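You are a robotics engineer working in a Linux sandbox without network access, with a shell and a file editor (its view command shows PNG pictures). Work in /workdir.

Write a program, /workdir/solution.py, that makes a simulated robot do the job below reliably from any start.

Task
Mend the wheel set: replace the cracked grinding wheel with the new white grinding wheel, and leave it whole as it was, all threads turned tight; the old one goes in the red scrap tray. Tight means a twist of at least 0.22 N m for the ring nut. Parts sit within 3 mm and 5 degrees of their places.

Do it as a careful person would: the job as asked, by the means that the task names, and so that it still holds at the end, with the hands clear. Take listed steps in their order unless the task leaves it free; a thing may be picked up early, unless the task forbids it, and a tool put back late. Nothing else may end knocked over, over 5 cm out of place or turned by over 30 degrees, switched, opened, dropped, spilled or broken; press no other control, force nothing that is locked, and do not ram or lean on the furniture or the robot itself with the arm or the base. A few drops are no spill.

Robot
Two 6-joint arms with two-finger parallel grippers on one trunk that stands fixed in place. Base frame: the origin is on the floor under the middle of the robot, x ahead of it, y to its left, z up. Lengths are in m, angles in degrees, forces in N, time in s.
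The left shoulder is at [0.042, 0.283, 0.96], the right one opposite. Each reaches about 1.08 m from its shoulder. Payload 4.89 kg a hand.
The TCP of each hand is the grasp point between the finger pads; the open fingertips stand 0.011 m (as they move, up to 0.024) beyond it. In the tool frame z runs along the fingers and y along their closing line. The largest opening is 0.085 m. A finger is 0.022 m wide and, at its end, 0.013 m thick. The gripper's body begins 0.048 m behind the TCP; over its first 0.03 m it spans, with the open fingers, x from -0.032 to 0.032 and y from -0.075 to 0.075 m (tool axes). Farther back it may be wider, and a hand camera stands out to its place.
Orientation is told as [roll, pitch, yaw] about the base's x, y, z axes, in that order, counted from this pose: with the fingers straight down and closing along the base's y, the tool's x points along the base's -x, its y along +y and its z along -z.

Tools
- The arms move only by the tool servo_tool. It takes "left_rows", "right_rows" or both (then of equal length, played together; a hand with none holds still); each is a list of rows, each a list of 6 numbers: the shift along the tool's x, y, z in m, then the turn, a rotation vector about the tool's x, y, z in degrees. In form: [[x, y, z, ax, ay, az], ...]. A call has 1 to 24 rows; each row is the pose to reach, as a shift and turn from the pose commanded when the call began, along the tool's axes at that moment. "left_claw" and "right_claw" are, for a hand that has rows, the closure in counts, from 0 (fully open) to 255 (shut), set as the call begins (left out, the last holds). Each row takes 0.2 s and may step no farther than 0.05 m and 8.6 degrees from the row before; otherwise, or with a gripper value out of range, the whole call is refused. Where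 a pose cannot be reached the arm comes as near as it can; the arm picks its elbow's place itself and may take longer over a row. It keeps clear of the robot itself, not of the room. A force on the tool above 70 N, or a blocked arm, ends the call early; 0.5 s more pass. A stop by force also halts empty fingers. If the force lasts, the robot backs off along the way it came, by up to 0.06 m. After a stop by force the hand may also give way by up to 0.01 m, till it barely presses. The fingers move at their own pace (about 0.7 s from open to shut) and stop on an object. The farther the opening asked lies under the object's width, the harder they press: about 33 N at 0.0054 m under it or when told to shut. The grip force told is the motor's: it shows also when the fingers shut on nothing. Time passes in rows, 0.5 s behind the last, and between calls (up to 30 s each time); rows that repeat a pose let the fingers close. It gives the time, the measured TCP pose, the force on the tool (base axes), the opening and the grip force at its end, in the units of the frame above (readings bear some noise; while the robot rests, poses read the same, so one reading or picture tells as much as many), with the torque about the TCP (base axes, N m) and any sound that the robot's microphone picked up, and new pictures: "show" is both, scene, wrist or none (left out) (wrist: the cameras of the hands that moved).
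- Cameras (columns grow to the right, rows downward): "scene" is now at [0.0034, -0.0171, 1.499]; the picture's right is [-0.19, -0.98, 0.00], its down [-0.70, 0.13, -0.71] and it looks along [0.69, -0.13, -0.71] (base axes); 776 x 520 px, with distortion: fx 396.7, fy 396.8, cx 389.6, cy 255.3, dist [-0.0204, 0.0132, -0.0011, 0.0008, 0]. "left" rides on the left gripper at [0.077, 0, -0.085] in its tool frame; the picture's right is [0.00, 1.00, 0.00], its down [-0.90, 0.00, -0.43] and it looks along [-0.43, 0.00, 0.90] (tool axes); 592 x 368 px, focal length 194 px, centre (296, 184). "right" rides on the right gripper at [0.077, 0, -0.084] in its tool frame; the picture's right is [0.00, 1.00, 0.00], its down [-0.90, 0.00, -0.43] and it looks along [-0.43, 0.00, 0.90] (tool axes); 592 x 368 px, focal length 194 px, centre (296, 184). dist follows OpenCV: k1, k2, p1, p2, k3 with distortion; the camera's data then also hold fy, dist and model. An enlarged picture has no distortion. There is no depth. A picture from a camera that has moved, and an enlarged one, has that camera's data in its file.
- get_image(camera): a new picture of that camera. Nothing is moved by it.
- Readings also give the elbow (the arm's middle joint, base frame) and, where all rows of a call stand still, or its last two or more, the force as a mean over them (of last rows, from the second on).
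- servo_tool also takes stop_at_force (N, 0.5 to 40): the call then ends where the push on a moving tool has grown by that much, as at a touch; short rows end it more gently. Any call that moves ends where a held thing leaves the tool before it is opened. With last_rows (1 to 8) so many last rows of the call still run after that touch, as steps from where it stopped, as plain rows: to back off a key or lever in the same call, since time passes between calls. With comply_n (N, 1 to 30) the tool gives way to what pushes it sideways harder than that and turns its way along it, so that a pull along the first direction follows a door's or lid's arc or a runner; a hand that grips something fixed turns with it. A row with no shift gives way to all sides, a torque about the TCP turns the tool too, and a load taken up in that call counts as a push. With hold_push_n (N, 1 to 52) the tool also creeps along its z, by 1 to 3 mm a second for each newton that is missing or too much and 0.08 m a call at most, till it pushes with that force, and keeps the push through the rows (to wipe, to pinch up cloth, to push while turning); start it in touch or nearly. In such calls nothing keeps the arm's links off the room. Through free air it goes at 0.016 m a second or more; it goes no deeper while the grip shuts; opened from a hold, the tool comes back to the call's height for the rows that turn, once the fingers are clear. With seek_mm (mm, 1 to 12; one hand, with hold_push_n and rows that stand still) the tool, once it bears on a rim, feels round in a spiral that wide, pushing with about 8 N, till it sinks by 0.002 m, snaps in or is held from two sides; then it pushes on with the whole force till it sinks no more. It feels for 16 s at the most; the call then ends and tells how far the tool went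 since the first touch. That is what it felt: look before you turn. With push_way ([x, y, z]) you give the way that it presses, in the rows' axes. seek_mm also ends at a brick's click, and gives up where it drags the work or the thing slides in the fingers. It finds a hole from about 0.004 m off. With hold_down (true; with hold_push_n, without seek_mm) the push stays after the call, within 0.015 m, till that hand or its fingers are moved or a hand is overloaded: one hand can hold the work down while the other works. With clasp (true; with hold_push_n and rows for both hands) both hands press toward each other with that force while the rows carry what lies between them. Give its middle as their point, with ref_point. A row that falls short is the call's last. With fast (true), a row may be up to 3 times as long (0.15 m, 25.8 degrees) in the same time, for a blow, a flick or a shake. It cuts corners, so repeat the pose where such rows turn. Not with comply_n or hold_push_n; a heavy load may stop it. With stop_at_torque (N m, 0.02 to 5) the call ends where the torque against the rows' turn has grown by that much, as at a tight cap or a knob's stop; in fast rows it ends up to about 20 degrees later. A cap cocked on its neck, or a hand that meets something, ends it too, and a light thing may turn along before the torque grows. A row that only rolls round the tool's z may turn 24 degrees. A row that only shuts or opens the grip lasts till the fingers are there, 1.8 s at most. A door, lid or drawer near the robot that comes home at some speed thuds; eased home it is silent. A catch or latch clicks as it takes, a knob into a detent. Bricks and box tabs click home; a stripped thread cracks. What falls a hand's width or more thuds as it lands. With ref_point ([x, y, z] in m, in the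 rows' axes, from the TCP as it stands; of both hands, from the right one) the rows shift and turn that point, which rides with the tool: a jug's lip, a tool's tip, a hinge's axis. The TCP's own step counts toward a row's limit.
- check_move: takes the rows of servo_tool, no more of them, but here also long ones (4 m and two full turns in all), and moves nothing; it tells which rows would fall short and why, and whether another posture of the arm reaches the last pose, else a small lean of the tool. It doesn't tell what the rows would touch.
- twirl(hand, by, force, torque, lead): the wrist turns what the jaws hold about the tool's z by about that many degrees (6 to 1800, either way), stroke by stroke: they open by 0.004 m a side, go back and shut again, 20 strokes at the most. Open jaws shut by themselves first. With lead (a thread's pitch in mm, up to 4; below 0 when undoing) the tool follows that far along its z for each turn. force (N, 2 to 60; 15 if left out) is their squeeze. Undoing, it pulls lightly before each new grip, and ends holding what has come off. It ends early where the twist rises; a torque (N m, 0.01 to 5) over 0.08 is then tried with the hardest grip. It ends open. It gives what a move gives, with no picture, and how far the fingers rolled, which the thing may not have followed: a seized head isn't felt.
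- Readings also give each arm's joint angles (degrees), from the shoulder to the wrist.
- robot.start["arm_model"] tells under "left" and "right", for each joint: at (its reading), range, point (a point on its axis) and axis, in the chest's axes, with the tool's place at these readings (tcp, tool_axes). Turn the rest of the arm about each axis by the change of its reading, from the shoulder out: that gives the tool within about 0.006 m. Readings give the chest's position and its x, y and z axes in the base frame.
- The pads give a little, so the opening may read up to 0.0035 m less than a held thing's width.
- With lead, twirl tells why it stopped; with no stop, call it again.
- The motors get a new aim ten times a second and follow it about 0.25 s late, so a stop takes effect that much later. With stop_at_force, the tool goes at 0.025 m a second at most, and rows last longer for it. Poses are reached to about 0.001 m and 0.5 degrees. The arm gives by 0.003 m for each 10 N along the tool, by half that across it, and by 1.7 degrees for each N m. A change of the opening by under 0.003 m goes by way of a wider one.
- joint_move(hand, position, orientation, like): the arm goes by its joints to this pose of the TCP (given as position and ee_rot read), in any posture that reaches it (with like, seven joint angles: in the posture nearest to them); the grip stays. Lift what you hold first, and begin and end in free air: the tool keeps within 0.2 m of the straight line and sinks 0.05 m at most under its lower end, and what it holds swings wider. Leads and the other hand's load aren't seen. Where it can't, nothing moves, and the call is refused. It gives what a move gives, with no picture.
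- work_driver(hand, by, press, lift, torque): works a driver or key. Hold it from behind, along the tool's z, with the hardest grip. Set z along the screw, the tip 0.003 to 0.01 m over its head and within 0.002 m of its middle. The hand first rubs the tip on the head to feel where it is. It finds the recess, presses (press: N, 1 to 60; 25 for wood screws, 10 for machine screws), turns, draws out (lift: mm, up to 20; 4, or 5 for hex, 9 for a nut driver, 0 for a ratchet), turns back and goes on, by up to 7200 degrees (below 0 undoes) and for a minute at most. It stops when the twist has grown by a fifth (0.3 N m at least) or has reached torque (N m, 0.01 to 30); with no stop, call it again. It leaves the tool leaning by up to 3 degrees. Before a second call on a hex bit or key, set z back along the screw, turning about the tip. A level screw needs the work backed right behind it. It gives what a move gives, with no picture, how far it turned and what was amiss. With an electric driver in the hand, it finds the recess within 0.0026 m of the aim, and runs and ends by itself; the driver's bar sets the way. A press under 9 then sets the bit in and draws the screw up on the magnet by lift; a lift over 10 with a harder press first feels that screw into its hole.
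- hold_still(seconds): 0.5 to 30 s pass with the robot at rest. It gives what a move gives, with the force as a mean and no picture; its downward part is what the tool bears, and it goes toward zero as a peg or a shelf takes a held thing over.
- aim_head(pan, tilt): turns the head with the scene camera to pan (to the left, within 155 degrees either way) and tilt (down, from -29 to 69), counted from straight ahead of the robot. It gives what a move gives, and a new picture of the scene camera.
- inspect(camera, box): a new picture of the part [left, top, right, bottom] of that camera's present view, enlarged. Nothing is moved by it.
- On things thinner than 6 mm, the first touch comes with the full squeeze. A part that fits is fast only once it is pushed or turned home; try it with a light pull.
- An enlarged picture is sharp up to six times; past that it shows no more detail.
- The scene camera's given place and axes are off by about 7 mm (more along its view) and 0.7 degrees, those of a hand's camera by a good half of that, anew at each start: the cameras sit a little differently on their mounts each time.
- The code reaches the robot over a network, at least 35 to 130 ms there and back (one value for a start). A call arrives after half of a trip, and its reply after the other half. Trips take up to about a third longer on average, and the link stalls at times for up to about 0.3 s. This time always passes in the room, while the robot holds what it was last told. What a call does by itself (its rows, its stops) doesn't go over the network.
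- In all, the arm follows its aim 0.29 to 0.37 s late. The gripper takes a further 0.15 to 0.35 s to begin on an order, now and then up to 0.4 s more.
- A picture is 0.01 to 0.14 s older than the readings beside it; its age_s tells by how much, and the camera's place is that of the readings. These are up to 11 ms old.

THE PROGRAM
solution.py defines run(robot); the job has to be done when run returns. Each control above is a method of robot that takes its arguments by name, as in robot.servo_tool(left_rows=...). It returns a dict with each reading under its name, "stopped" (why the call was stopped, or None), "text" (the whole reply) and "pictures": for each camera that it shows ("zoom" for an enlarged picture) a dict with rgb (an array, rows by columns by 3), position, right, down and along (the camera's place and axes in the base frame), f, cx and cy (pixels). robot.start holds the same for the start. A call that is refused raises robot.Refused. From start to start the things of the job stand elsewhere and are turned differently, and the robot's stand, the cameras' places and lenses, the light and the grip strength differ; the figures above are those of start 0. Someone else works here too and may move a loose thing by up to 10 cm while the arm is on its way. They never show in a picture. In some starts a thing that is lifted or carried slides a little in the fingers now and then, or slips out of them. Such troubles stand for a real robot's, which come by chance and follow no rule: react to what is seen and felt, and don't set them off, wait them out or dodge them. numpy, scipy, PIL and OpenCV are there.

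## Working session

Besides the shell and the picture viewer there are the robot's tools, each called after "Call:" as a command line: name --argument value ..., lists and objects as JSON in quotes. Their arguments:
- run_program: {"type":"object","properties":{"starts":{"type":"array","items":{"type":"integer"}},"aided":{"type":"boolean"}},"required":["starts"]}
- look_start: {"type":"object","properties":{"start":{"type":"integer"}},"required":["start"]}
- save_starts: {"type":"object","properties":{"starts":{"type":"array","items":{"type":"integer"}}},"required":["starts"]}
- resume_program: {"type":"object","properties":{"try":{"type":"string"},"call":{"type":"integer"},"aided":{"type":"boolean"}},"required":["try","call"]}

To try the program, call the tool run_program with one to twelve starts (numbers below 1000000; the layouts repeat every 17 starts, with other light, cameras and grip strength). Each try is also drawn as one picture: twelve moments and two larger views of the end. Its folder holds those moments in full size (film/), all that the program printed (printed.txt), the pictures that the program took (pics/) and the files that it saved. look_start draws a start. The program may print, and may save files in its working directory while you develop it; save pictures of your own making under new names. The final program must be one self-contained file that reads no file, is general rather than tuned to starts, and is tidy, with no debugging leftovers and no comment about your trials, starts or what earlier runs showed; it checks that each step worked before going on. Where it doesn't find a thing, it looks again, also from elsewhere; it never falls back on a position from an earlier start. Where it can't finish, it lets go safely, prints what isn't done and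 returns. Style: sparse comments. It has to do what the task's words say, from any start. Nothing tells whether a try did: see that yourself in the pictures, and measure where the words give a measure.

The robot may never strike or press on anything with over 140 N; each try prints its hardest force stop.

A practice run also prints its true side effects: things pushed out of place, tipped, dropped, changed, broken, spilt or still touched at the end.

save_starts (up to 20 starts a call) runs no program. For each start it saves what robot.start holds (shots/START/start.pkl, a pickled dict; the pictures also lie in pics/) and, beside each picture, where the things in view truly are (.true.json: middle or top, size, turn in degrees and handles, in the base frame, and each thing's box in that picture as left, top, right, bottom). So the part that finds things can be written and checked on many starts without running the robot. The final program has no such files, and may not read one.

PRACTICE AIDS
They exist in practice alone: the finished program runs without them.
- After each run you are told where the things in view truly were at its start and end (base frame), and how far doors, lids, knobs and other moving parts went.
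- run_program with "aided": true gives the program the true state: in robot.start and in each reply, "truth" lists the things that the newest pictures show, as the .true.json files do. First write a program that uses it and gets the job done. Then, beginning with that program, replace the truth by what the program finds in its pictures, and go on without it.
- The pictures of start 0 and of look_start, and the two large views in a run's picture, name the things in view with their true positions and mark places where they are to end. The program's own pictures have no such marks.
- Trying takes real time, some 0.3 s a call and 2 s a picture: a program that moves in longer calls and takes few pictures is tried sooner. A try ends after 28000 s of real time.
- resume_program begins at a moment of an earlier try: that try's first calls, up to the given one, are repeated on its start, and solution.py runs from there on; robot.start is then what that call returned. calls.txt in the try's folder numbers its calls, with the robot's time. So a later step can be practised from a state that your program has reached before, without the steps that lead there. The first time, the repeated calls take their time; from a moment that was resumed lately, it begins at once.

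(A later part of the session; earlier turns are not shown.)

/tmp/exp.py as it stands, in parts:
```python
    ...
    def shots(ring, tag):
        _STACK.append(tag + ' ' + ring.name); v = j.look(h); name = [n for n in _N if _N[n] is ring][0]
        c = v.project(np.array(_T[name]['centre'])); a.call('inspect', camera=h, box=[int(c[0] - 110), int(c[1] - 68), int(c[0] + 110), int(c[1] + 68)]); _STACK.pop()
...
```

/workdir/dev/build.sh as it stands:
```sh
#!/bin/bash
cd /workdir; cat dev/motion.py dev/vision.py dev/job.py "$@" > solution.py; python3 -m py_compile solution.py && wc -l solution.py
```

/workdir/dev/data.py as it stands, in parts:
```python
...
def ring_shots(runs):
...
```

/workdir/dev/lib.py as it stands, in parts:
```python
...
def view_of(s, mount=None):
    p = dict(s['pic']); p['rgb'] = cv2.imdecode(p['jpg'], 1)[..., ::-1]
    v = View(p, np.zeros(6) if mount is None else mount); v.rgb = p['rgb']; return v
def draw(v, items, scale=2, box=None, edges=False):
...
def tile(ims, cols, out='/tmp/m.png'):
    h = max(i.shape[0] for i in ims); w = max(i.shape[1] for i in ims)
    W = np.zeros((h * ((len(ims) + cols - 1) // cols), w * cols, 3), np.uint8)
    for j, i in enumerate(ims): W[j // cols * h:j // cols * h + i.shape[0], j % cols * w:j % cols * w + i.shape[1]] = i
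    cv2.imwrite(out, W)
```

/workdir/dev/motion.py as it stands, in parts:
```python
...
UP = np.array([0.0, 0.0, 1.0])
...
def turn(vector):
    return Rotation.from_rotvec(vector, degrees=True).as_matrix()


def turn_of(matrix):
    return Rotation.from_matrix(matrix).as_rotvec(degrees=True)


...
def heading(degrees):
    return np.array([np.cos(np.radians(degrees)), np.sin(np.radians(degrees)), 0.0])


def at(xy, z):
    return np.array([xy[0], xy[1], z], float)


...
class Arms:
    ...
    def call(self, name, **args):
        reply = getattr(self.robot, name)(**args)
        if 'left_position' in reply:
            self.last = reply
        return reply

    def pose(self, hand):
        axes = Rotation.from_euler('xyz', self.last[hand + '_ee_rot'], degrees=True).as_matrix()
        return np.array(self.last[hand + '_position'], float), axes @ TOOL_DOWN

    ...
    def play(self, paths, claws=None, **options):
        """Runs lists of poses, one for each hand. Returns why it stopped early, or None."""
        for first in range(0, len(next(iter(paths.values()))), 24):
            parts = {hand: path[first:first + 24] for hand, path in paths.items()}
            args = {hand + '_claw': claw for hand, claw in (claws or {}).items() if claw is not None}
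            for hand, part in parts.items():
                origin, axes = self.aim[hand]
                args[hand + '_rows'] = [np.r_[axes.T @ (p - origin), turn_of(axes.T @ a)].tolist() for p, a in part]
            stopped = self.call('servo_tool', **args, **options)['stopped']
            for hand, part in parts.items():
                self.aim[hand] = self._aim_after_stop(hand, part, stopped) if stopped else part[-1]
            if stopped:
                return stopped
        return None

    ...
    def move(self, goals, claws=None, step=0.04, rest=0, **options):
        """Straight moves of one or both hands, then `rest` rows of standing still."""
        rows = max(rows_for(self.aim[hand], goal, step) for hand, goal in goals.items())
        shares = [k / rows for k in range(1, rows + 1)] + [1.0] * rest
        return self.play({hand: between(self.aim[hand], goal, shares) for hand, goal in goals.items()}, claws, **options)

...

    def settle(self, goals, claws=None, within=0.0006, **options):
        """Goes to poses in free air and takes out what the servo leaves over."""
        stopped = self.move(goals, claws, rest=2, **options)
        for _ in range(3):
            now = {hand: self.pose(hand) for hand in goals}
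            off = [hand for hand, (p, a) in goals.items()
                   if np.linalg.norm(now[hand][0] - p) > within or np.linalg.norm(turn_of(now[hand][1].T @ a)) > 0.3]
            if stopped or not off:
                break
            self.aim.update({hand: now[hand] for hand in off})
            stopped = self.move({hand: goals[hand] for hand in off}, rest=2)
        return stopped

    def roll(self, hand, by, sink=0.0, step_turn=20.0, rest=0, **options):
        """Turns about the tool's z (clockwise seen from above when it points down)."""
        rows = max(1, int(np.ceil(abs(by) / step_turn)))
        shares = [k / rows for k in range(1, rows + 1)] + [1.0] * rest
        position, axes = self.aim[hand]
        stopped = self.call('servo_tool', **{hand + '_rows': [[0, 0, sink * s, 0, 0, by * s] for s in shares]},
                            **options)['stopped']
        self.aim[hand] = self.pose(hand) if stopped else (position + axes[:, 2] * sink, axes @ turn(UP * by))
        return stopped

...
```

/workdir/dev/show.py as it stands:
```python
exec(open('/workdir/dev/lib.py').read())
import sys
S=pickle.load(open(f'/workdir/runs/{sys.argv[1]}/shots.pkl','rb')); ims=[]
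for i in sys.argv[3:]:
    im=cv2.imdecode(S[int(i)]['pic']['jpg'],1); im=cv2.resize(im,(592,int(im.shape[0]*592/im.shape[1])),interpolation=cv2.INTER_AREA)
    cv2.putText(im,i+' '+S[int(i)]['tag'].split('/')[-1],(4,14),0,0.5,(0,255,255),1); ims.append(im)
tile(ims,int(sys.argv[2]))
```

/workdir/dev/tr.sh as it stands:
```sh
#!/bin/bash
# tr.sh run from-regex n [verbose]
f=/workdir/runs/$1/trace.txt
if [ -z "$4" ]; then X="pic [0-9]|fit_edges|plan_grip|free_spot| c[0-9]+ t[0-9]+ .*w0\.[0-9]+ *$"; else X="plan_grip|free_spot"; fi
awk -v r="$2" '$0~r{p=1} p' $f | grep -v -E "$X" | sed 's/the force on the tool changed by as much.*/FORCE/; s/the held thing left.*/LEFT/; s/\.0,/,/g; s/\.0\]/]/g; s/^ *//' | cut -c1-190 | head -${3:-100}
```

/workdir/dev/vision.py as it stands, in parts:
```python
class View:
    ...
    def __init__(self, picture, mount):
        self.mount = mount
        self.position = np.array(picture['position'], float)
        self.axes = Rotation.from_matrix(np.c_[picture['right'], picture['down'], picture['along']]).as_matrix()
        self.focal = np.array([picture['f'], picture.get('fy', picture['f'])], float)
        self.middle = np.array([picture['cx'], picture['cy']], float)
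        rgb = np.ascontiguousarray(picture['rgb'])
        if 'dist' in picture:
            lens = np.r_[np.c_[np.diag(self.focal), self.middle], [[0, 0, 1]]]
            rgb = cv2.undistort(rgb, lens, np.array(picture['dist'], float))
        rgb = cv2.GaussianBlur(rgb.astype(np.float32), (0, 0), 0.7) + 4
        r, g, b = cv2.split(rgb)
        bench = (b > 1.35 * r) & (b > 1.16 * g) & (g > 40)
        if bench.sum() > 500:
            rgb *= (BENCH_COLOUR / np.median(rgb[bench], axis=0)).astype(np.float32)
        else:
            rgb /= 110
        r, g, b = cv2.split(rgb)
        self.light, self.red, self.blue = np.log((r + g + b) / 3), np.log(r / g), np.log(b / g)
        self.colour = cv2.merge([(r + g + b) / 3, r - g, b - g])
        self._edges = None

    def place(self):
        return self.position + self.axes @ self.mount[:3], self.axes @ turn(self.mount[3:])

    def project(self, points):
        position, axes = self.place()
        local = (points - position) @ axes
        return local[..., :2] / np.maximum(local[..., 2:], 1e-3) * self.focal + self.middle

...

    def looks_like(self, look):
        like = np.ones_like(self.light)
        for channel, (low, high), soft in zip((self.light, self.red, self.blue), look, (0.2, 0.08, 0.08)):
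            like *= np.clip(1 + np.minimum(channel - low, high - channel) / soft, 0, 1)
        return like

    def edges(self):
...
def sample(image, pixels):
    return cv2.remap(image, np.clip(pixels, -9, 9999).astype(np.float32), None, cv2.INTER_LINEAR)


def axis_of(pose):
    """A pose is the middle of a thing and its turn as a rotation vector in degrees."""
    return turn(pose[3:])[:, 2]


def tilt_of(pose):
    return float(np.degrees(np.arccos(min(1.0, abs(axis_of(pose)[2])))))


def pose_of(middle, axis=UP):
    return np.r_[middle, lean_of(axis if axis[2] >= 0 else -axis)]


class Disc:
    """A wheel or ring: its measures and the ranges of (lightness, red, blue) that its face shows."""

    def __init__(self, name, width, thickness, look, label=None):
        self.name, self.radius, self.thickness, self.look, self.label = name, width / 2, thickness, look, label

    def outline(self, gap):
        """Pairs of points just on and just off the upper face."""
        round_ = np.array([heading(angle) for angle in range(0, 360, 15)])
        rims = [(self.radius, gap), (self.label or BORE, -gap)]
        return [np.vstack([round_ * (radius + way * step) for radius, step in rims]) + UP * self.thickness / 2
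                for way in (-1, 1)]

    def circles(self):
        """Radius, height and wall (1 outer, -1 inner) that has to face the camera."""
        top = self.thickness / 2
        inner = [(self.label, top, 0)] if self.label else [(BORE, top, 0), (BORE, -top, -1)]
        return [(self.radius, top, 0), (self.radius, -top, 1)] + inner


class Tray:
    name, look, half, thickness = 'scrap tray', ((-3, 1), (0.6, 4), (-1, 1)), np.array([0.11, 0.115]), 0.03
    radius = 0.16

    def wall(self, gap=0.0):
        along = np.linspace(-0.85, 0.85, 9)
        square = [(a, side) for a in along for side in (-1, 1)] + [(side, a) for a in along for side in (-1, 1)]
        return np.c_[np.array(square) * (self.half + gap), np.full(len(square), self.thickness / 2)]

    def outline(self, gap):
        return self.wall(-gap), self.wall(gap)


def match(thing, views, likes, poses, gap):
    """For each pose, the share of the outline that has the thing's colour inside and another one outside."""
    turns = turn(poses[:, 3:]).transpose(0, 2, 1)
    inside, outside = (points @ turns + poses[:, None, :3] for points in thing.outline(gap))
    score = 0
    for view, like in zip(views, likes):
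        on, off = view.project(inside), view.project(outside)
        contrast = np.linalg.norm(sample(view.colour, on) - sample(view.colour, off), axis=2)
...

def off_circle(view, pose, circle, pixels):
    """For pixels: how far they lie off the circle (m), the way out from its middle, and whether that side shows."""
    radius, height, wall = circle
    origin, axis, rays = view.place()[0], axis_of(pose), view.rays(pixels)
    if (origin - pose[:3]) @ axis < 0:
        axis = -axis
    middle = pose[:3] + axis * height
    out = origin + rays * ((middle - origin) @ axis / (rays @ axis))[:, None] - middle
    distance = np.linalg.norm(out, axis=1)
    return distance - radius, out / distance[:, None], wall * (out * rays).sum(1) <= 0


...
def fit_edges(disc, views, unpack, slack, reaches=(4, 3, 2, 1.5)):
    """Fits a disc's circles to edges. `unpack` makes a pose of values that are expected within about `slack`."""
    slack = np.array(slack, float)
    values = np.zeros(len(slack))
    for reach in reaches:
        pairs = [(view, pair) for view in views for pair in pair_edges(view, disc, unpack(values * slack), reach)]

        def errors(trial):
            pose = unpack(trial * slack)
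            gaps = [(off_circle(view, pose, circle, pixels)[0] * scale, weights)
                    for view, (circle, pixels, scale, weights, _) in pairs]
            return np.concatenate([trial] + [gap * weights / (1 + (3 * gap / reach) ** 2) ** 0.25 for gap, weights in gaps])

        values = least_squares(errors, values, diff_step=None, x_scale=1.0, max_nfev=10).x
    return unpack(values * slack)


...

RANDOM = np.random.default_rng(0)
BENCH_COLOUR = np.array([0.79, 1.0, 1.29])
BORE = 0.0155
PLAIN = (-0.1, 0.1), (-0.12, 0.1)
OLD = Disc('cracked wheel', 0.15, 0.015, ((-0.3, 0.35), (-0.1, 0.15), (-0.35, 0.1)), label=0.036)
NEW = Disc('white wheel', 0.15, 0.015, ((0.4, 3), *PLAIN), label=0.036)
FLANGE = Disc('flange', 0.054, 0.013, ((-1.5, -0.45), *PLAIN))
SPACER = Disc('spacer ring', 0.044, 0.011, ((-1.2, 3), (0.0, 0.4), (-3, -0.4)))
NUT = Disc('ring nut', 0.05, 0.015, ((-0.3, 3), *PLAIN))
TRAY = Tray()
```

View /workdir/start0/pics/000_scene.png

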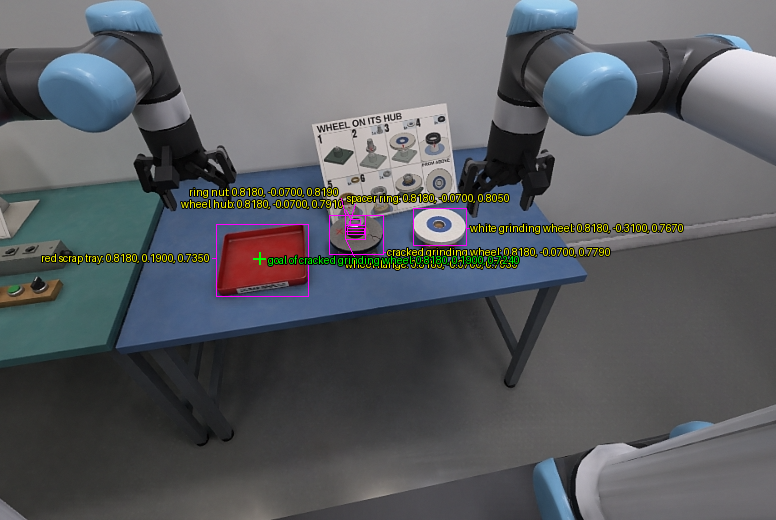

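```bash
cd /workdir && cat > /tmp/a.py <<'E'
exec(open('/workdir/dev/data.py').read())
ims=[]
for f,i,s,th,v,c,t in ring_shots(['013_start13','015_start13']):
    if th in (FLANGE,SPACER,NUT):
        print(f,i,s['tag'],s['cam'],c,t,s['pose'][s['cam']][0])
E
python3 /tmp/a.py; dev/tr.sh 015_start13 "take_off ring nut" 400 | grep -n -E "LEFT|TRUTH|reach" | head -80
```

```text
013_start13 9 held ring nut left [0.8685 0.0296 0.84  ] 0 [0.8686 0.0294 0.8554]
013_start13 10 parked ring nut left [0.7085 0.1496 0.7275] 0 [0.7081 0.1485 0.7892]
013_start13 11 on hub spacer ring left [0.8685 0.0306 0.805 ] 0 [0.8688 0.0302 0.8704]
013_start13 12 held spacer ring left [0.8685 0.0306 0.836 ] 0 [0.8677 0.0297 0.8546]
013_start13 13 parked spacer ring left [0.7085 0.0296 0.7255] 0 [0.7082 0.0291 0.7906]
013_start13 14 on hub wheel flange left [0.8685 0.0306 0.793 ] 0 [0.8682 0.0294 0.8708]
013_start13 15 held wheel flange left [0.8685 0.0306 0.838 ] 0 [0.8686 0.0301 0.8536]
013_start13 16 parked wheel flange left [ 0.7095 -0.0904  0.7265] 0 [ 0.7072 -0.0903  0.7904]
013_start13 34 fetch wheel flange left [ 0.7095 -0.0904  0.7265] 0 [ 0.7081 -0.0932  0.789 ]
013_start13 35 around wheel flange left [ 0.7095 -0.0904  0.7265] 0 [ 0.7095 -0.0905  0.7426]
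013_start13 36 over hub wheel flange left [ 0.7165 -0.0874  0.7265] 0 [ 0.7092 -0.0897  0.8548]
013_start13 38 fetch wheel flange left [ 0.7165 -0.0874  0.7265] 0 [ 0.7153 -0.0886  0.7892]
013_start13 39 around wheel flange left [ 0.7165 -0.0874  0.7265] 0 [ 0.7157 -0.0885  0.7431]
013_start13 40 over hub wheel flange left [0.8675 0.0306 0.835 ] 0 [0.8671 0.0297 0.8519]
013_start13 41 seated wheel flange left [0.8685 0.0296 0.793 ] 0 [0.8662 0.0283 0.8705]
013_start13 42 fetch spacer ring left [0.7085 0.0296 0.7255] 0 [0.7067 0.0277 0.7895]
013_start13 43 around spacer ring left [0.7085 0.0296 0.7255] 0 [0.7073 0.029  0.7445]
013_start13 44 over hub spacer ring left [0.6975 0.0786 0.7255] 180 [0.7238 0.0286 0.8591]
013_start13 46 fetch spacer ring left [0.6975 0.0786 0.7255] 180 [0.6944 0.081  0.7873]
013_start13 47 around spacer ring left [0.6975 0.0786 0.7255] 180 [0.697  0.0779 0.7445]
013_start13 48 over hub spacer ring left [0.8675 0.0296 0.833 ] 180 [0.8677 0.0296 0.8521]
013_start13 49 seated spacer ring left [0.8685 0.0306 0.805 ] 180 [0.868  0.0297 0.8723]
013_start13 50 fetch ring nut left [0.7085 0.1516 0.7275] 0 [0.7084 0.151  0.7894]
013_start13 51 around ring nut left [0.7085 0.1516 0.7275] 0 [0.7086 0.1508 0.7427]
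013_start13 52 over hub ring nut left [0.8675 0.0306 0.836 ] 0 [0.8675 0.0302 0.8513]
015_start13 35 mount_ring flange/find flange left [0.6893 0.1965 0.7265] 0 [0.6886 0.2735 0.8713]
015_start13 36 mount_ring flange/find flange left [0.6893 0.1965 0.7265] 0 [0.6104 0.2536 0.9313]
015_start13 37 mount_ring flange/find flange left [0.6893 0.1965 0.7265] 0 [0.7339 0.3758 0.9326]
015_start13 40 mount_ring flange/find flange left [0.6893 0.1965 0.7265] 0 [0.6869 0.2704 0.8709]
015_start13 41 mount_ring flange/find flange left [0.6893 0.1965 0.7265] 0 [0.6124 0.2504 0.9327]
015_start13 42 mount_ring flange/find flange left [0.6893 0.1965 0.7265] 0 [0.8676 0.1076 0.9005]
015_start13 43 mount_ring flange/find flange left [0.6893 0.1965 0.7265] 0 [0.7132 0.0983 0.9343]
015_start13 44 mount_ring flange/find flange left [0.6893 0.1965 0.7265] 0 [0.6796 0.2053 0.9314]
015_start13 45 mount_ring flange/pick flange left [0.6893 0.1965 0.7265] 0 [0.6891 0.1958 0.7697]
015_start13 46 mount_ring flange/thread_on flange left [0.8693 0.0315 0.836 ] 0 [0.868  0.0308 0.8505]
015_start13 47 mount_ring spacer ring/find spacer ring left [ 0.7283 -0.2045  0.7255] 0 [ 0.7291 -0.1263  0.8709]
015_start13 48 mount_ring spacer ring/find spacer ring right [ 0.7283 -0.2045  0.7255] 0 [ 0.8188 -0.2853  0.9166]
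015_start13 49 mount_ring spacer ring/find spacer ring right [ 0.7283 -0.2045  0.7255] 0 [ 0.7158 -0.2142  0.916 ]
015_start13 50 mount_ring spacer ring/pick spacer ring left [ 0.7283 -0.2045  0.7255] 0 [ 0.7273 -0.2066  0.7721]
015_start13 51 mount_ring spacer ring/thread_on spacer ring left [0.8683 0.0295 0.835 ] 0 [0.8685 0.0293 0.8533]
015_start13 52 mount_ring spacer ring/find spacer ring left [ 0.8293 -0.0515  0.742 ] 90 [0.7967 0.0247 0.9166]
015_start13 53 mount_ring spacer ring/find spacer ring left [ 0.8293 -0.0515  0.742 ] 90 [0.8802 0.1805 0.9299]
015_start13 56 mount_ring spacer ring/find spacer ring right [ 0.8293 -0.0515  0.742 ] 90 [ 0.7949 -0.2644  0.9241]
015_start13 57 mount_ring spacer ring/find spacer ring left [ 0.8293 -0.0515  0.742 ] 90 [0.9098 0.2672 0.9655]
015_start13 58 mount_ring spacer ring/find spacer ring left [ 0.8293 -0.0515  0.742 ] 90 [0.7911 0.4637 0.9394]
015_start13 59 mount_ring spacer ring/find spacer ring left [ 0.8293 -0.0515  0.742 ] 90 [0.7896 0.0631 0.9442]
015_start13 60 mount_ring spacer ring/find spacer ring left [ 0.8293 -0.0515  0.742 ] 90 [0.8781 0.1756 0.9308]
015_start13 61 mount_ring spacer ring/find spacer ring left [ 0.8293 -0.0515  0.742 ] 90 [0.9489 0.4061 0.9729]
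015_start13 62 mount_ring spacer ring/find spacer ring right [ 0.8293 -0.0515  0.742 ] 90 [ 0.9059 -0.1858  0.8981]
015_start13 63 mount_ring spacer ring/find spacer ring left [ 0.8293 -0.0515  0.742 ] 90 [0.8698 0.1819 0.9288]
015_start13 64 mount_ring spacer ring/find spacer ring left [ 0.8293 -0.0515  0.742 ] 90 [0.8592 0.6651 0.9522]
015_start13 65 mount_ring spacer ring/find spacer ring right [ 0.8293 -0.0515  0.742 ] 90 [ 0.8164 -0.4441  0.8983]
2:TRUTH ring nut [0.868, 0.03, 0.822] 30.0 0
3:TRUTH ring nut [0.868, 0.03, 0.826] 30.0 0
7:TRUTH ring nut [0.868, 0.03, 0.829] -90.0 0
8:TRUTH ring nut [0.868, 0.03, 0.826] -90.0 0
12:TRUTH ring nut [0.868, 0.03, 0.836] -90.0 0
13:TRUTH ring nut [0.759, -0.125, 0.737] 150.0 0
15:TRUTH ring nut [0.758, -0.125, 0.728] 150.0 0
21:TRUTH spacer ring [0.868, 0.031, 0.834] -87.0 0
22:TRUTH spacer ring [0.729, -0.205, 0.734] -87.0 0
24:TRUTH spacer ring [0.728, -0.205, 0.725] -87.0 0
30:TRUTH wheel flange [0.869, 0.031, 0.835] -87.0 0
31:TRUTH wheel flange [0.689, 0.197, 0.736] -87.0 1
33:TRUTH wheel flange [0.689, 0.197, 0.727] -87.0 0
42:TRUTH cracked grinding wheel [0.869, 0.03, 0.817] -87.0 0
43:TRUTH cracked grinding wheel [0.712, 0.03, 0.746] -87.0 1
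45:TRUTH cracked grinding wheel [0.714, 0.03, 0.727] -87.0 0
60:TRUTH cracked grinding wheel [0.714, 0.029, 0.748] -87.0 0
61:TRUTH cracked grinding wheel [0.852, 0.278, 0.767] -87.0 0
62:TRUTH cracked grinding wheel [0.858, 0.288, 0.749] -87.0 0
64:TRUTH cracked grinding wheel [0.858, 0.287, 0.732] -86.0 0
84:TRUTH white grinding wheel [0.867, -0.209, 0.776] -89.0 0
85:TRUTH white grinding wheel [0.712, 0.031, 0.748] -89.0 0
87:TRUTH white grinding wheel [0.713, 0.031, 0.728] -89.0 0
98:TRUTH white grinding wheel [0.713, 0.031, 0.747] -89.0 1
99:TRUTH white grinding wheel [0.869, 0.031, 0.818] -89.0 3
103:TRUTH white grinding wheel [0.868, 0.03, 0.819] -89.0 0
106:TRUTH white grinding wheel [0.867, 0.03, 0.781] -89.0 0
107:TRUTH white grinding wheel [0.867, 0.03, 0.779] -89.0 0
108:c199 t391 l [0.868, 0.1143, 0.7937] y90 F[-0, 1, 0] Tz-0.04 w0.0601 r [0.867, -0.0534, 0.7964] y-90 F[-1, 0, -0] Tz-0.04 w0.0594 in row 7 (left hand): LEFT
134:TRUTH wheel flange [0.69, 0.196, 0.736] -87.0 0
135:TRUTH wheel flange [0.869, 0.031, 0.836] -83.0 0
137:TRUTH wheel flange [0.867, 0.031, 0.836] -83.0 0
138:TRUTH wheel flange [0.867, 0.03, 0.793] -83.0 0
153:TRUTH spacer ring [0.728, -0.207, 0.726] -87.0 0
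157:TRUTH spacer ring [0.727, -0.207, 0.734] -87.0 0
158:TRUTH spacer ring [0.868, 0.029, 0.835] -87.0 0
162:TRUTH spacer ring [0.868, 0.029, 0.842] -87.0 0
163:TRUTH spacer ring [0.825, -0.051, 0.805] -87.0 5
165:TRUTH spacer ring [0.826, -0.052, 0.794] -87.0 5
166:TRUTH spacer ring [0.829, -0.052, 0.742] -25.0 90
```

```bash
cd /workdir && python3 dev/show.py 015_start13 2 52 54 59 62
```

```text
(no output)
```

View /tmp/m.png

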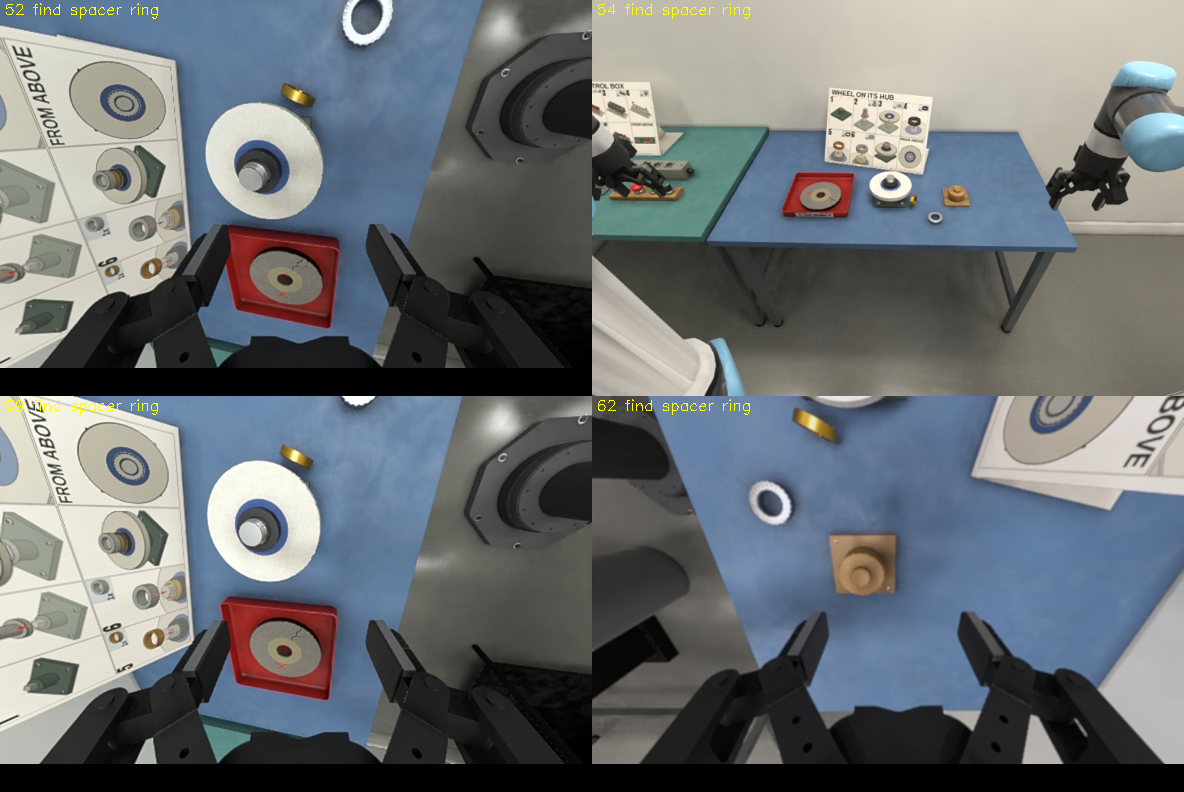

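```bash
cd /workdir && cp -r dev /tmp/dev_backup_016 && python3 - <<'E'
import re
p='dev/motion.py'; s=open(p).read()
s=s.replace("""            stopped = self.call('servo_tool', **args, **options)['stopped']
            for hand, part in parts.items():""","""            reply = self.call('servo_tool', **args, **options)
            stopped = reply['stopped'] or ('out of reach' if 'out of reach' in reply['text'] else None)
            for hand, part in parts.items():""")
a=s.index("    def settle("); b=s.index("    def roll(")
s=s[:a]+'''    def settle(self, goals, claws=None, within=0.0008, **options):
        """Goes to poses in free air and takes out what the servo leaves over."""
        stopped = self.move(goals, claws, rest=2, **options)
        for _ in range(3):
            off = {hand: goal for hand, goal in goals.items() if np.linalg.norm(self.pose(hand)[0] - goal[0]) > within}
            if stopped or not off:
                break
            for hand, (position, axes) in off.items():
                now, now_axes = self.pose(hand)
                astray = np.linalg.norm(turn_of(axes.T @ now_axes)) > 1
                self.aim[hand] = (now, now_axes) if astray else (position + 0.7 * (now - position), axes)
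            stopped = self.move(off, rest=2)
        return stopped

'''+s[b:]
open(p,'w').write(s)

p='dev/vision.py'; s=open(p).read()
a=s.index("class Disc:"); b=s.index("def off_circle(")
s=s[:a]+'''class Disc:
    """A wheel or ring: its measures and the ranges of (lightness, red, blue) that it shows."""

    def __init__(self, name, width, thickness, inner, look):
        self.name, self.radius, self.thickness, self.inner, self.look = name, width / 2, thickness, inner / 2, look
        self.is_wheel = width > 0.1

    def sag(self, poses):
        """How far the lowest point lies under the middle."""
        tilts = np.radians(np.linalg.norm(poses[..., 3:5], axis=-1))
        return self.radius * np.abs(np.sin(tilts)) + self.thickness / 2 * np.abs(np.cos(tilts))

    def outline(self, eyes, gap):
        """Points just in and just off the edges that show from `eyes`, and their weights, in the disc's own axes."""
        face = np.where(eyes[:, None, 2:] < 0, -UP, UP)
        rim = np.where((eyes @ ROUND.T > self.radius)[..., None], -face, face)
        half, ones = self.thickness / 2, np.ones_like(rim)
        edges = np.hstack([ROUND * self.radius + face * half, ROUND * self.inner + face * half, ROUND * self.radius + rim * half])
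        steps = np.hstack([ROUND * ones, -ROUND * ones, (ROUND + rim) * 0.8]) * gap
        square = eyes[:, 2:] ** 2 / (eyes ** 2).sum(1, keepdims=True)
        weights = np.hstack([square, square, (1 - square) ** 2 * (not self.is_wheel) + 1e-6]).repeat(len(ROUND), 1)
        return edges - steps, edges + steps, weights

    def circles(self):
        """Radius, height and wall (1 outer, -1 inner) that has to face the camera. Rings have chamfers."""
        half = self.thickness / 2
        if self.is_wheel:
            return [(self.radius, half, 0), (self.radius, -half, 1), (self.inner, half, 0)]
        return [(self.radius - 0.0003, half + 0.0003, 0), (self.radius - 0.0003, 0.0012 - half, 1),
                (self.inner, half - 0.0005, 0), (self.inner, 0.002 - half, -1)]


class Tray:
    name, look, half = 'scrap tray', ((-3, 1), (0.6, 4), (-1, 1)), np.array([0.11, 0.115])
    radius, thickness = 0.16, 0.03

    def sag(self, poses):
        return self.thickness / 2

    def wall(self, gap=0.0):
        along = np.linspace(-0.85, 0.85, 9)
        square = [(a, side) for a in along for side in (-1, 1)] + [(side, a) for a in along for side in (-1, 1)]
        return np.c_[np.array(square) * (self.half + gap), np.full(len(square), self.thickness / 2)]

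    def outline(self, eyes, gap):
        inside, outside = (np.tile(self.wall(way * gap), (len(eyes), 1, 1)) for way in (-1, 1))
        return inside, outside, np.ones(inside.shape[:2])


def match(thing, views, poses, sharpness=1.0):
    """For each pose, the share of the outline that has the thing's colour inside and another one outside."""
    turns, scores = turn(poses[:, 3:]), []
    for view in views:
        eyes = ((view.place()[0] - poses[:, None, :3]) @ turns)[:, 0]
        *sides, weights = thing.outline(eyes, (0.002 + 0.02 * thing.radius) * sharpness)
        on, off = (view.project(points @ turns.transpose(0, 2, 1) + poses[:, None, :3]) for points in sides)
        contrast = np.linalg.norm(sample(view.colour, on) - sample(view.colour, off), axis=2)
        scores.append((sample(view.looks_like(thing), on) * contrast / (contrast + 0.12) * weights).sum(1) / weights.sum(1))
    return np.mean(scores, axis=0)


def climb(thing, views, poses, spread, allow):
    """Hill-climbs from the best of the given poses. `allow` clips poses to those that can be. Gives pose and score."""
    poses = poses[np.argsort(-match(thing, views, poses))[:200]]
    for scale in np.geomspace(1, 0.08, 24):
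        steps = RANDOM.normal(size=(len(poses), 12, 7)) * scale
        steps[:, 0] = 0
        trials = poses[:, None] + steps[..., :6] * spread
        trials[..., :3] += (poses[:, None, :3] - views[0].position) * steps[..., 6:] * 0.04 / len(views) ** 2
        trials = allow(trials.reshape(-1, 6))
        scores = match(thing, views, trials, max(0.6, scale)).reshape(len(poses), -1)
        order = np.argsort(-scores.max(1))[:max(10, int(len(poses) * 0.88))]
        poses = trials.reshape(len(poses), -1, 6)[order, scores.argmax(1)[order]]
    return poses[0], float(scores.max())


def search(thing, views, low, high, lean=0.0, floor=None):
    """Looks for a thing that leans by up to `lean` degrees, with its lowest point in a box and not above `floor`."""
    spin = 45.0 * (thing is TRAY)

    def allow(poses):
        poses = np.clip(poses, np.r_[low[:2], 0, -lean, -lean, -spin], np.r_[high[:2], 2, lean, lean, spin])
        highest = high[2] if floor is None else np.minimum(high[2], floor(poses))
        poses[:, 2] = np.clip(poses[:, 2] - thing.sag(poses), low[2], highest) + thing.sag(poses)
        return poses

    guesses = []
    for view in views:
        rows, columns = np.nonzero(view.looks_like(thing) > 0.6)
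        count = min(len(rows) * 50, 150000)
        if not count:
            continue
        picks, ways = RANDOM.integers(len(rows), size=count), RANDOM.uniform(0, 2 * np.pi, count)
        leans = lean * np.clip(RANDOM.uniform(-0.8, 1.2, count), 0, 1) ** 1.5
        poses = np.c_[np.zeros((count, 3)), np.cos(ways) * leans, np.sin(ways) * leans, RANDOM.uniform(-spin, spin, count)]
        poses[:, 2] = low[2] + (high[2] - low[2]) * RANDOM.random(count) ** (1 if floor is None else 4) + thing.sag(poses)
        face = thing.outline(UP[None], 0.003)[0][0]
        offsets = Rotation.from_rotvec(poses[:, 3:], degrees=True).apply(face[RANDOM.integers(len(face), size=count)])
        origin, rays = view.place()[0], view.rays(np.c_[columns[picks], rows[picks]])
        depths = (poses[:, 2] + offsets[:, 2] - origin[2]) / np.minimum(rays[:, 2], -1e-3)
        poses[:, :3] = origin + rays * depths[:, None] - offsets
        poses = poses[np.all((poses[:, :2] >= low[:2]) & (poses[:, :2] <= high[:2]), axis=1)][:50000]
        guesses += list(poses[np.abs(allow(poses) - poses).max(1, initial=0) < 0.002][:24000 // len(views)])
    if not guesses:
        return pose_of((low + high) / 2), 0.0
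    spread = np.r_[[0.002 + 0.05 * thing.radius] * 2, 0.001, min(lean, 8), min(lean, 8), spin / 10]
    return climb(thing, views, np.array(guesses), spread, allow)


'''+s[b:]
s=s.replace('''    def looks_like(self, look):
        like = np.ones_like(self.light)
        for channel, (low, high), soft in zip((self.light, self.red, self.blue), look, (0.2, 0.08, 0.08)):
            like *= np.clip(1 + np.minimum(channel - low, high - channel) / soft, 0, 1)
        return like
''','''    def looks_like(self, thing):
        if thing not in self._likes:
            like = self.clear.copy()
            for channel, (low, high), soft in zip((self.light, self.red, self.blue), thing.look, (0.2, 0.08, 0.08)):
                like *= np.clip(1 + np.minimum(channel - low, high - channel) / soft, 0, 1)
            self._likes[thing] = like
        return self._likes[thing]
''').replace("        self._edges = None\n","        self.clear = np.ones_like(self.light)\n        self._edges, self._likes = None, {}\n")
s=s.replace("least_squares(errors, values, diff_step=None, x_scale=1.0, max_nfev=10)","least_squares(errors, values, max_nfev=10)")
a=s.index("RANDOM = np")
s=s[:a]+'''RANDOM = np.random.default_rng(0)
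ROUND = np.array([heading(angle) for angle in range(0, 360, 15)])
BENCH_COLOUR = np.array([0.79, 1.0, 1.29])
PLAIN = (-0.1, 0.1), (-0.12, 0.1)
OLD = Disc('cracked wheel', 0.15, 0.015, 0.072, ((-0.3, 0.35), (-0.1, 0.15), (-0.35, 0.1)))
NEW = Disc('white wheel', 0.15, 0.015, 0.072, ((0.4, 3), *PLAIN))
FLANGE = Disc('flange', 0.054, 0.013, 0.0324, ((-1.5, -0.4), *PLAIN))
SPACER = Disc('spacer ring', 0.044, 0.011, 0.0324, ((-1.2, 3), (0.0, 0.32), (-3, -0.35)))
NUT = Disc('ring nut', 0.05, 0.015, 0.03, ((-0.3, 3), *PLAIN))
TRAY = Tray()
'''
open(p,'w').write(s)
E
cat > /tmp/b.py <<'E'
exec(open('/workdir/dev/data.py').read())
S=pickle.load(open('/workdir/runs/015_start13/shots.pkl','rb'))
hub=S[52]['hub']; top=S[52]['top']; stand=hub+[0,-0.24]
posts=np.array([[*hub,.075,top+.08],[*hub,.027,top+.1],[*stand,.06,top+.012],[*stand,.025,top+.048],[*(hub+[0,.26]),.16,top+.03]])
def floor(th):
    return lambda P: np.where(np.linalg.norm(P[:,None,:2]-posts[:,:2],axis=2)<posts[:,2]+th.radius,posts[:,3],top).max(1)+0.004
def V(i):
    v=view_of(S[i],S[i]['mount'])
    if S[i]['cam']!='scene': v.clear[215:]=0
    return v
low=at(hub+[-.26,-.55],top-.001); high=at(hub+[.1,.55],top+.11)
for th,n,sets in ((SPACER,'spacer ring',[[47],[49],[52],[55],[59],[62],[52,59],[52,62],[52,59,62]]),(FLANGE,'wheel flange',[[35],[39],[40],[44],[35,44]]),(NUT,'ring nut',[[55],[62],[56],[47]])):
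  for ids in sets:
    t=time.time(); vs=[V(i) for i in ids]; p,sc=search(th,vs,low,high,90,floor(th)); T=S[ids[0]]['truth'][n]
    print(n,ids,S[ids[0]]['cam'],((p[:3]-T['centre'])*1e3).round(1),'tilt %.0f/%d'%(tilt_of(p),T['tilt']),axis_of(p).round(2),'%.2f'%sc,'%.1fs'%(time.time()-t))
E
python3 /tmp/b.py
```

```text
spacer ring [47] left [112.8  -8.5  46.8] tilt 66/0 [ 0.91 -0.12  0.4 ] 0.61 0.9s
spacer ring [49] right [-1.2 -0.8  0.5] tilt 3/0 [ 0.01 -0.05  1.  ] 0.83 0.4s
spacer ring [52] left [-0.3  1.9 -0.8] tilt 85/90 [0.4  0.91 0.09] 0.60 0.5s
spacer ring [55] scene [ -16.6 -171.6    9.8] tilt 40/90 [0.64 0.09 0.77] 0.62 0.7s
spacer ring [59] left [ 3.8 -1.2 -1. ] tilt 88/90 [ 0.41  0.91 -0.04] 0.57 0.4s
spacer ring [62] right [ 0.3  0.2 -0.5] tilt 86/90 [0.44 0.89 0.08] 0.61 0.8s
spacer ring [52, 59] left [-2.8  3.4 -0.7] tilt 89/90 [0.46 0.89 0.02] 0.45 1.2s
spacer ring [52, 62] left [ 0.2  0.3 -0.6] tilt 86/90 [0.44 0.89 0.08] 0.53 1.5s
spacer ring [52, 59, 62] left [ 0.2  1.5 -0.9] tilt 86/90 [-0.48 -0.88 -0.07] 0.43 1.9s
wheel flange [35] left [48.2 78.  54.6] tilt 75/0 [0.96 0.03 0.27] 0.19 0.3s
wheel flange [39] scene [-4.2 -2.1 -0.4] tilt 1/0 [0.01 0.01 1.  ] 0.56 0.3s
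wheel flange [40] left [-77.7 -43.   20.8] tilt 79/0 [ 0.04 -0.98  0.19] 0.17 0.3s
wheel flange [44] left [ -51.6 -211.    22.9] tilt 90/0 [ 0.98  0.18 -0.  ] 0.49 0.7s
wheel flange [35, 44] left [-0.6  0.2 -0. ] tilt 1/0 [0.02 0.01 1.  ] 0.25 1.0s
ring nut [55] scene [ 3.4 -2.1 -0. ] tilt 2/0 [-0.03  0.01  1.  ] 0.73 0.5s
ring nut [62] right [-0.5 -1.7 -0.5] tilt 0/0 [0.01 0.   1.  ] 0.83 0.6s
ring nut [56] right [-0.7 -1.7  0.4] tilt 3/0 [-0.01  0.04  1.  ] 0.86 0.7s
ring nut [47] left [ 0.6  0.4 -0.3] tilt 1/0 [-0.01  0.01  1.  ] 0.85 0.7s
```

```bash
cd /workdir && cat > /tmp/c.py <<'E'
exec(open('/workdir/dev/data.py').read())
ims=[]; import collections
acc=collections.defaultdict(list)
for f,i,s,th,v,c,t in ring_shots(['013_start13','013_start3','013_start6','015_start13','015_start3']):
    if th in (FLANGE,SPACER,NUT) and t%180==0:
        px=v.project(ROUND*(th.radius+th.inner)/2+c+UP*th.thickness/2)
        if px.min()<5 or px[:,1].max()>215 or px[:,0].max()>587: continue
        d=v.place()[0]-c; ang=np.degrees(np.arccos(d[2]/np.linalg.norm(d)))
        ch=[sample(x,px[None])[0] for x in (v.light,v.red,v.blue)]
        acc[th.name].append((f[4:],i,round(ang),round(np.linalg.norm(d),2),*[np.percentile(x,[10,50,90]).round(2) for x in ch]))
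        if th is FLANGE and np.linalg.norm(d)>0.2:
            m=px.mean(0); ims.append(draw(v,[],3,[max(0,m[0]-40),max(0,m[1]-40),m[0]+40,m[1]+40]))
for k,r in acc.items():
    print(k)
    for x in sorted(r,key=lambda x:x[2]): print('  ',*x)
tile(ims,5)
E
python3 /tmp/c.py
```

```text
spacer ring
   start13 47 1 0.23 [0.47 0.57 0.61] [0.02 0.02 0.03] [-0.54 -0.22 -0.08]
   start3 40 1 0.22 [0.15 0.34 0.48] [-0.01  0.05  0.2 ] [-0.87 -0.58 -0.25]
   start13 48 17 0.29 [0.24 0.34 0.39] [0.03 0.05 0.08] [-0.53 -0.43 -0.34]
   start13 44 19 0.23 [-0.19 -0.05  0.02] [0.18 0.22 0.23] [-0.86 -0.72 -0.46]
   start13 49 19 0.3 [0.06 0.15 0.22] [0.14 0.19 0.2 ] [-0.68 -0.61 -0.5 ]
   start3 41 21 0.24 [0.08 0.15 0.19] [0.16 0.18 0.21] [-0.81 -0.77 -0.72]
   start6 41 23 0.18 [-0.42 -0.2   0.18] [0.   0.25 0.26] [-1.04 -0.96 -0.02]
   start6 11 25 0.16 [-0.4  -0.24  0.05] [0.06 0.26 0.27] [-1.07 -1.02 -0.1 ]
   start6 13 25 0.16 [-0.18 -0.1   0.03] [0.23 0.25 0.26] [-1.1  -1.01 -0.97]
   start3 11 26 0.17 [-0.45 -0.35  0.02] [0.07 0.25 0.26] [-1.07 -1.03 -0.16]
   start6 38 26 0.16 [-0.15 -0.1   0.02] [0.24 0.25 0.26] [-1.08 -1.02 -0.98]
   start3 38 27 0.16 [-0.25 -0.18 -0.12] [0.25 0.26 0.27] [-1.12 -1.05 -1.  ]
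   start13 11 28 0.17 [-0.4  -0.23  0.11] [0.04 0.26 0.27] [-1.04 -0.98 -0.06]
   start13 13 28 0.17 [-0.18 -0.11  0.  ] [0.24 0.25 0.26] [-1.07 -1.   -0.97]
   start13 49 28 0.17 [-0.44 -0.29  0.02] [0.07 0.26 0.27] [-1.03 -0.97 -0.1 ]
   start3 13 28 0.16 [-0.24 -0.17 -0.12] [0.25 0.26 0.27] [-1.12 -1.06 -1.03]
flange
   start13 35 1 0.23 [-0.26 -0.06  0.07] [0.   0.   0.01] [0.01 0.01 0.02]
   start3 35 1 0.22 [-0.41 -0.27 -0.18] [0.   0.01 0.02] [0.02 0.03 0.04]
   start13 40 2 0.23 [-0.26 -0.08  0.07] [-0.    0.    0.01] [0.01 0.02 0.02]
   start13 36 16 0.3 [-0.3  -0.23 -0.12] [0.   0.01 0.01] [0.01 0.02 0.02]
   start13 41 16 0.3 [-0.3  -0.23 -0.13] [0.   0.01 0.01] [0.01 0.02 0.02]
   start13 44 17 0.3 [-0.45 -0.31 -0.2 ] [-0.    0.01  0.01] [0.01 0.02 0.03]
   start6 37 21 0.19 [-1.01 -0.71  0.2 ] [-0.    0.01  0.02] [-0.02  0.    0.02]
   start3 37 21 0.24 [-0.68 -0.6  -0.56] [0.01 0.01 0.02] [0.02 0.02 0.03]
   start13 36 22 0.23 [-0.64 -0.57 -0.53] [0.01 0.01 0.02] [0.02 0.03 0.04]
   start6 14 24 0.17 [-1.03 -0.77  0.14] [0.   0.01 0.02] [-0.02  0.    0.03]
   start6 16 25 0.16 [-0.76 -0.69 -0.5 ] [-0.    0.01  0.03] [-0.01 -0.    0.02]
   start13 14 26 0.18 [-1.05 -0.83  0.15] [0.01 0.01 0.02] [-0.02  0.01  0.03]
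   start3 14 26 0.18 [-1.15 -0.93  0.17] [-0.01 -0.    0.01] [-0.01  0.02  0.04]
   start6 34 26 0.16 [-0.76 -0.67 -0.53] [0.   0.01 0.02] [-0.01  0.    0.01]
   start13 41 27 0.18 [-1.08 -0.89  0.12] [0.   0.01 0.02] [-0.02  0.01  0.04]
   start3 16 27 0.16 [-0.94 -0.83 -0.7 ] [-0.    0.01  0.02] [-0.01  0.    0.01]
   start3 34 27 0.16 [-0.93 -0.82 -0.71] [0.   0.01 0.02] [-0.02 -0.    0.01]
   start3 36 31 0.26 [-0.59 -0.54 -0.53] [0.01 0.01 0.02] [0.03 0.03 0.04]
   start13 37 32 0.34 [-0.28 -0.2  -0.12] [-0.01  0.    0.01] [0.01 0.01 0.02]
ring nut
   start3 44 1 0.22 [0.3  0.43 0.47] [-0.02 -0.02 -0.01] [0.02 0.06 0.07]
   start3 45 21 0.24 [0.28 0.36 0.42] [-0.01 -0.01  0.  ] [0.01 0.02 0.03]
   start6 42 25 0.16 [0.11 0.22 0.54] [-0.01  0.    0.01] [-0.03 -0.03 -0.  ]
   start6 10 26 0.16 [0.1  0.22 0.54] [-0.02 -0.01  0.  ] [-0.03 -0.02  0.01]
   start3 10 27 0.16 [-0.02  0.16  0.29] [0.   0.01 0.02] [-0.02 -0.01  0.02]
   start3 42 27 0.17 [0.01 0.15 0.27] [0.01 0.02 0.02] [-0.02 -0.01  0.02]
```

View /tmp/m.png

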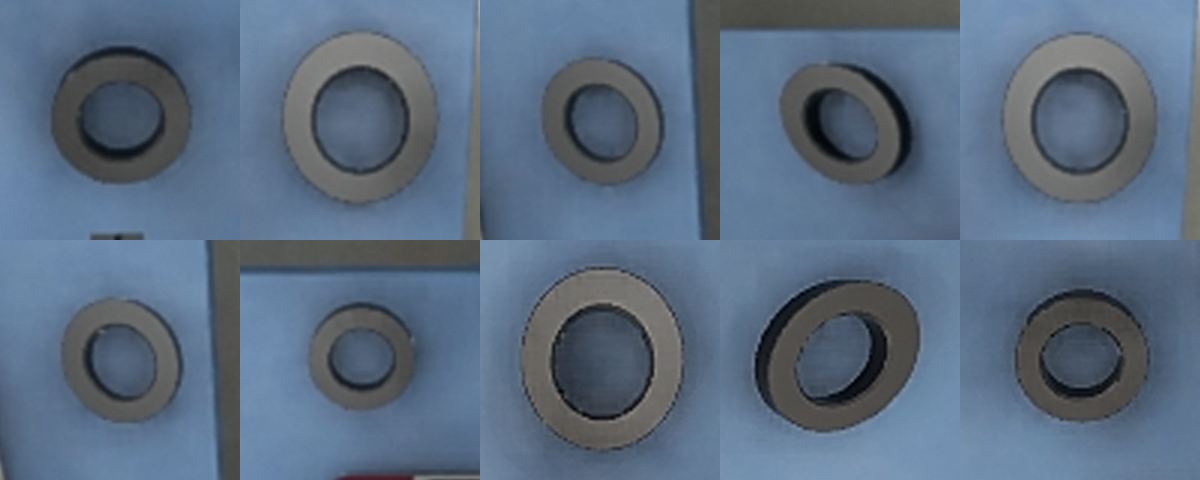

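```bash
cd /workdir && python3 - <<'E'
p='dev/vision.py'; s=open(p).read()
s=s.replace('''            for channel, (low, high), soft in zip((self.light, self.red, self.blue), thing.look, (0.2, 0.08, 0.08)):
                like *= np.clip(1 + np.minimum(channel - low, high - channel) / soft, 0, 1)
''','''            for name, (low, high) in thing.look.items():
                channel, soft = getattr(self, name), 0.2 if name == 'light' else 0.08
                like *= np.clip(1 + np.minimum(channel - low, high - channel) / soft, 0, 1)
''')
s=s.replace("""        self.colour = cv2.merge""","""        self.yellow = -self.blue - 2 * self.red
        self.colour = cv2.merge""")
s=s.replace('''its measures and the ranges of (lightness, red, blue) that it shows."""

    def __init__(self, name, width, thickness, inner, look):''','''its measures, with the bore or label as `inner`, and the ranges of colour that it shows."""

    def __init__(self, name, width, thickness, inner, **look):''')
a=s.index("    def outline(self, eyes, gap):\n        \"\"\"Points just"); b=s.index("    def circles(")
s=s[:a]+'''    def outline(self, eyes):
        """The edges that show from `eyes`, in the disc's own axes: points, ways out, weight and whether paired."""
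        face = np.where(eyes[:, None, 2:] < 0, -UP, UP)
        half, square = self.thickness / 2, eyes[:, 2] ** 2 / (eyes ** 2).sum(1) + 1e-6
        edges = [(ROUND * self.radius + face * half, ROUND, square, False),
                 (ROUND * self.inner + face * half, -ROUND, square, False)]
        if not self.is_wheel:
            rim = np.where((eyes @ ROUND.T > self.radius)[..., None], -face, face)
            edges.append((ROUND * self.radius + rim * half, (ROUND + rim) * 0.8, (1 - square) ** 2, True))
        return edges

'''+s[b:]
a=s.index("    def outline(self, eyes, gap):\n        inside"); b=s.index("def climb(")
s=s[:a]+'''    def outline(self, eyes):
        return [(self.wall()[None], self.wall(1.0) - self.wall(), np.ones(len(eyes)), False)]


def match(thing, views, poses, sharpness=1.0):
    """For each pose, the share of the outline that has the thing's colour inside and another one outside."""
    turns, gap, scores = turn(poses[:, 3:]), (0.002 + 0.02 * thing.radius) * sharpness, []
    for view in views:
        total = weights = 0
        for points, ways, weight, paired in thing.outline(((view.place()[0] - poses[:, None, :3]) @ turns)[:, 0]):
            on, off = (view.project((points + ways * step) @ turns.transpose(0, 2, 1) + poses[:, None, :3])
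                       for step in (-gap, gap))
            contrast = np.linalg.norm(sample(view.colour, on) - sample(view.colour, off), axis=2)
            fits = sample(view.looks_like(thing), on) * contrast / (contrast + 0.12)
            if paired:
                fits = np.minimum(fits, np.roll(fits, len(ROUND) // 2, axis=1))
            total, weights = total + fits.mean(1) * weight, weights + weight
        scores.append(total / weights)
    return np.mean(scores, axis=0)


'''+s[b:]
s=s.replace("        face = thing.outline(UP[None], 0.003)[0][0]\n","        face = np.vstack([points[0] - ways * 0.003 for points, ways, _, _ in thing.outline(UP[None])[:2]])\n")
s=s.replace("name, look, half = 'scrap tray', ((-3, 1), (0.6, 4), (-1, 1)), np.array([0.11, 0.115])","name, look, half = 'scrap tray', dict(red=(0.6, 4), blue=(-1, 1)), np.array([0.11, 0.115])")
a=s.index("PLAIN = ")
s=s[:a]+'''GREY = dict(red=(-0.1, 0.1), blue=(-0.12, 0.1))
OLD = Disc('cracked wheel', 0.15, 0.015, 0.072, light=(-0.3, 0.35), red=(-0.1, 0.15), blue=(-0.35, 0.1))
NEW = Disc('white wheel', 0.15, 0.015, 0.072, light=(0.4, 3), **GREY)
FLANGE = Disc('flange', 0.054, 0.013, 0.0324, light=(-2.5, -0.2), **GREY)
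SPACER = Disc('spacer ring', 0.044, 0.011, 0.0324, red=(0.0, 0.35), yellow=(0.2, 3))
NUT = Disc('ring nut', 0.05, 0.015, 0.03, light=(-0.2, 3), **GREY)
TRAY = Tray()
'''
open(p,'w').write(s)
E
sed -i 's/hub+\[-.26,-.55\]/hub+[-.215,-.55]/' /tmp/b.py; python3 /tmp/b.py
```

```text
spacer ring [47] left [ 1.6 -0.4  4.8] tilt 15/0 [-0.06  0.25  0.97] 0.46 0.4s
spacer ring [49] right [-2.1 -0.7  1. ] tilt 4/0 [ 0.08 -0.02  1.  ] 0.78 0.4s
spacer ring [52] left [ 1.5  2.  -0.8] tilt 84/90 [0.43 0.89 0.1 ] 0.48 0.4s
spacer ring [55] scene [1.2 0.4 0.9] tilt 82/90 [0.39 0.91 0.13] 0.39 0.4s
spacer ring [59] left [0.9 0.8 3. ] tilt 90/90 [ 0.5   0.87 -0.  ] 0.42 0.5s
spacer ring [62] right [-0.9  1.  -0.9] tilt 87/90 [-0.49 -0.87 -0.06] 0.47 0.8s
spacer ring [52, 59] left [ 1.3  0.9 -0.8] tilt 86/90 [-0.52 -0.85 -0.07] 0.34 1.0s
spacer ring [52, 62] left [0.7 0.4 0.3] tilt 86/90 [0.47 0.88 0.07] 0.37 1.0s
spacer ring [52, 59, 62] left [1.5 0.4 0.5] tilt 87/90 [0.52 0.85 0.05] 0.34 1.7s
wheel flange [35] left [ 0.4  0.8 -0.3] tilt 1/0 [-0.    0.01  1.  ] 0.40 0.3s
wheel flange [39] scene [-4.2 -2.  -0.2] tilt 1/0 [ 0.01 -0.02  1.  ] 0.50 0.4s
wheel flange [40] left [0.7 0.8 0.5] tilt 3/0 [-0.02  0.04  1.  ] 0.42 0.3s
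wheel flange [44] left [-0.6  0.1  0.3] tilt 2/0 [ 0.04 -0.01  1.  ] 0.54 0.4s
wheel flange [35, 44] left [ 0.2  0.6 -0.4] tilt 1/0 [-0.    0.01  1.  ] 0.46 0.8s
ring nut [55] scene [ 3.2 -2.1  0.5] tilt 3/0 [-0.04  0.02  1.  ] 0.67 0.7s
ring nut [62] right [-0.5 -1.7 -0.5] tilt 1/0 [ 0.01 -0.    1.  ] 0.82 0.5s
ring nut [56] right [-0.7 -1.5  0.1] tilt 2/0 [-0.02  0.02  1.  ] 0.86 0.5s
ring nut [47] left [ 0.5  0.5 -0.4] tilt 1/0 [-0.   -0.01  1.  ] 0.84 0.4s
```

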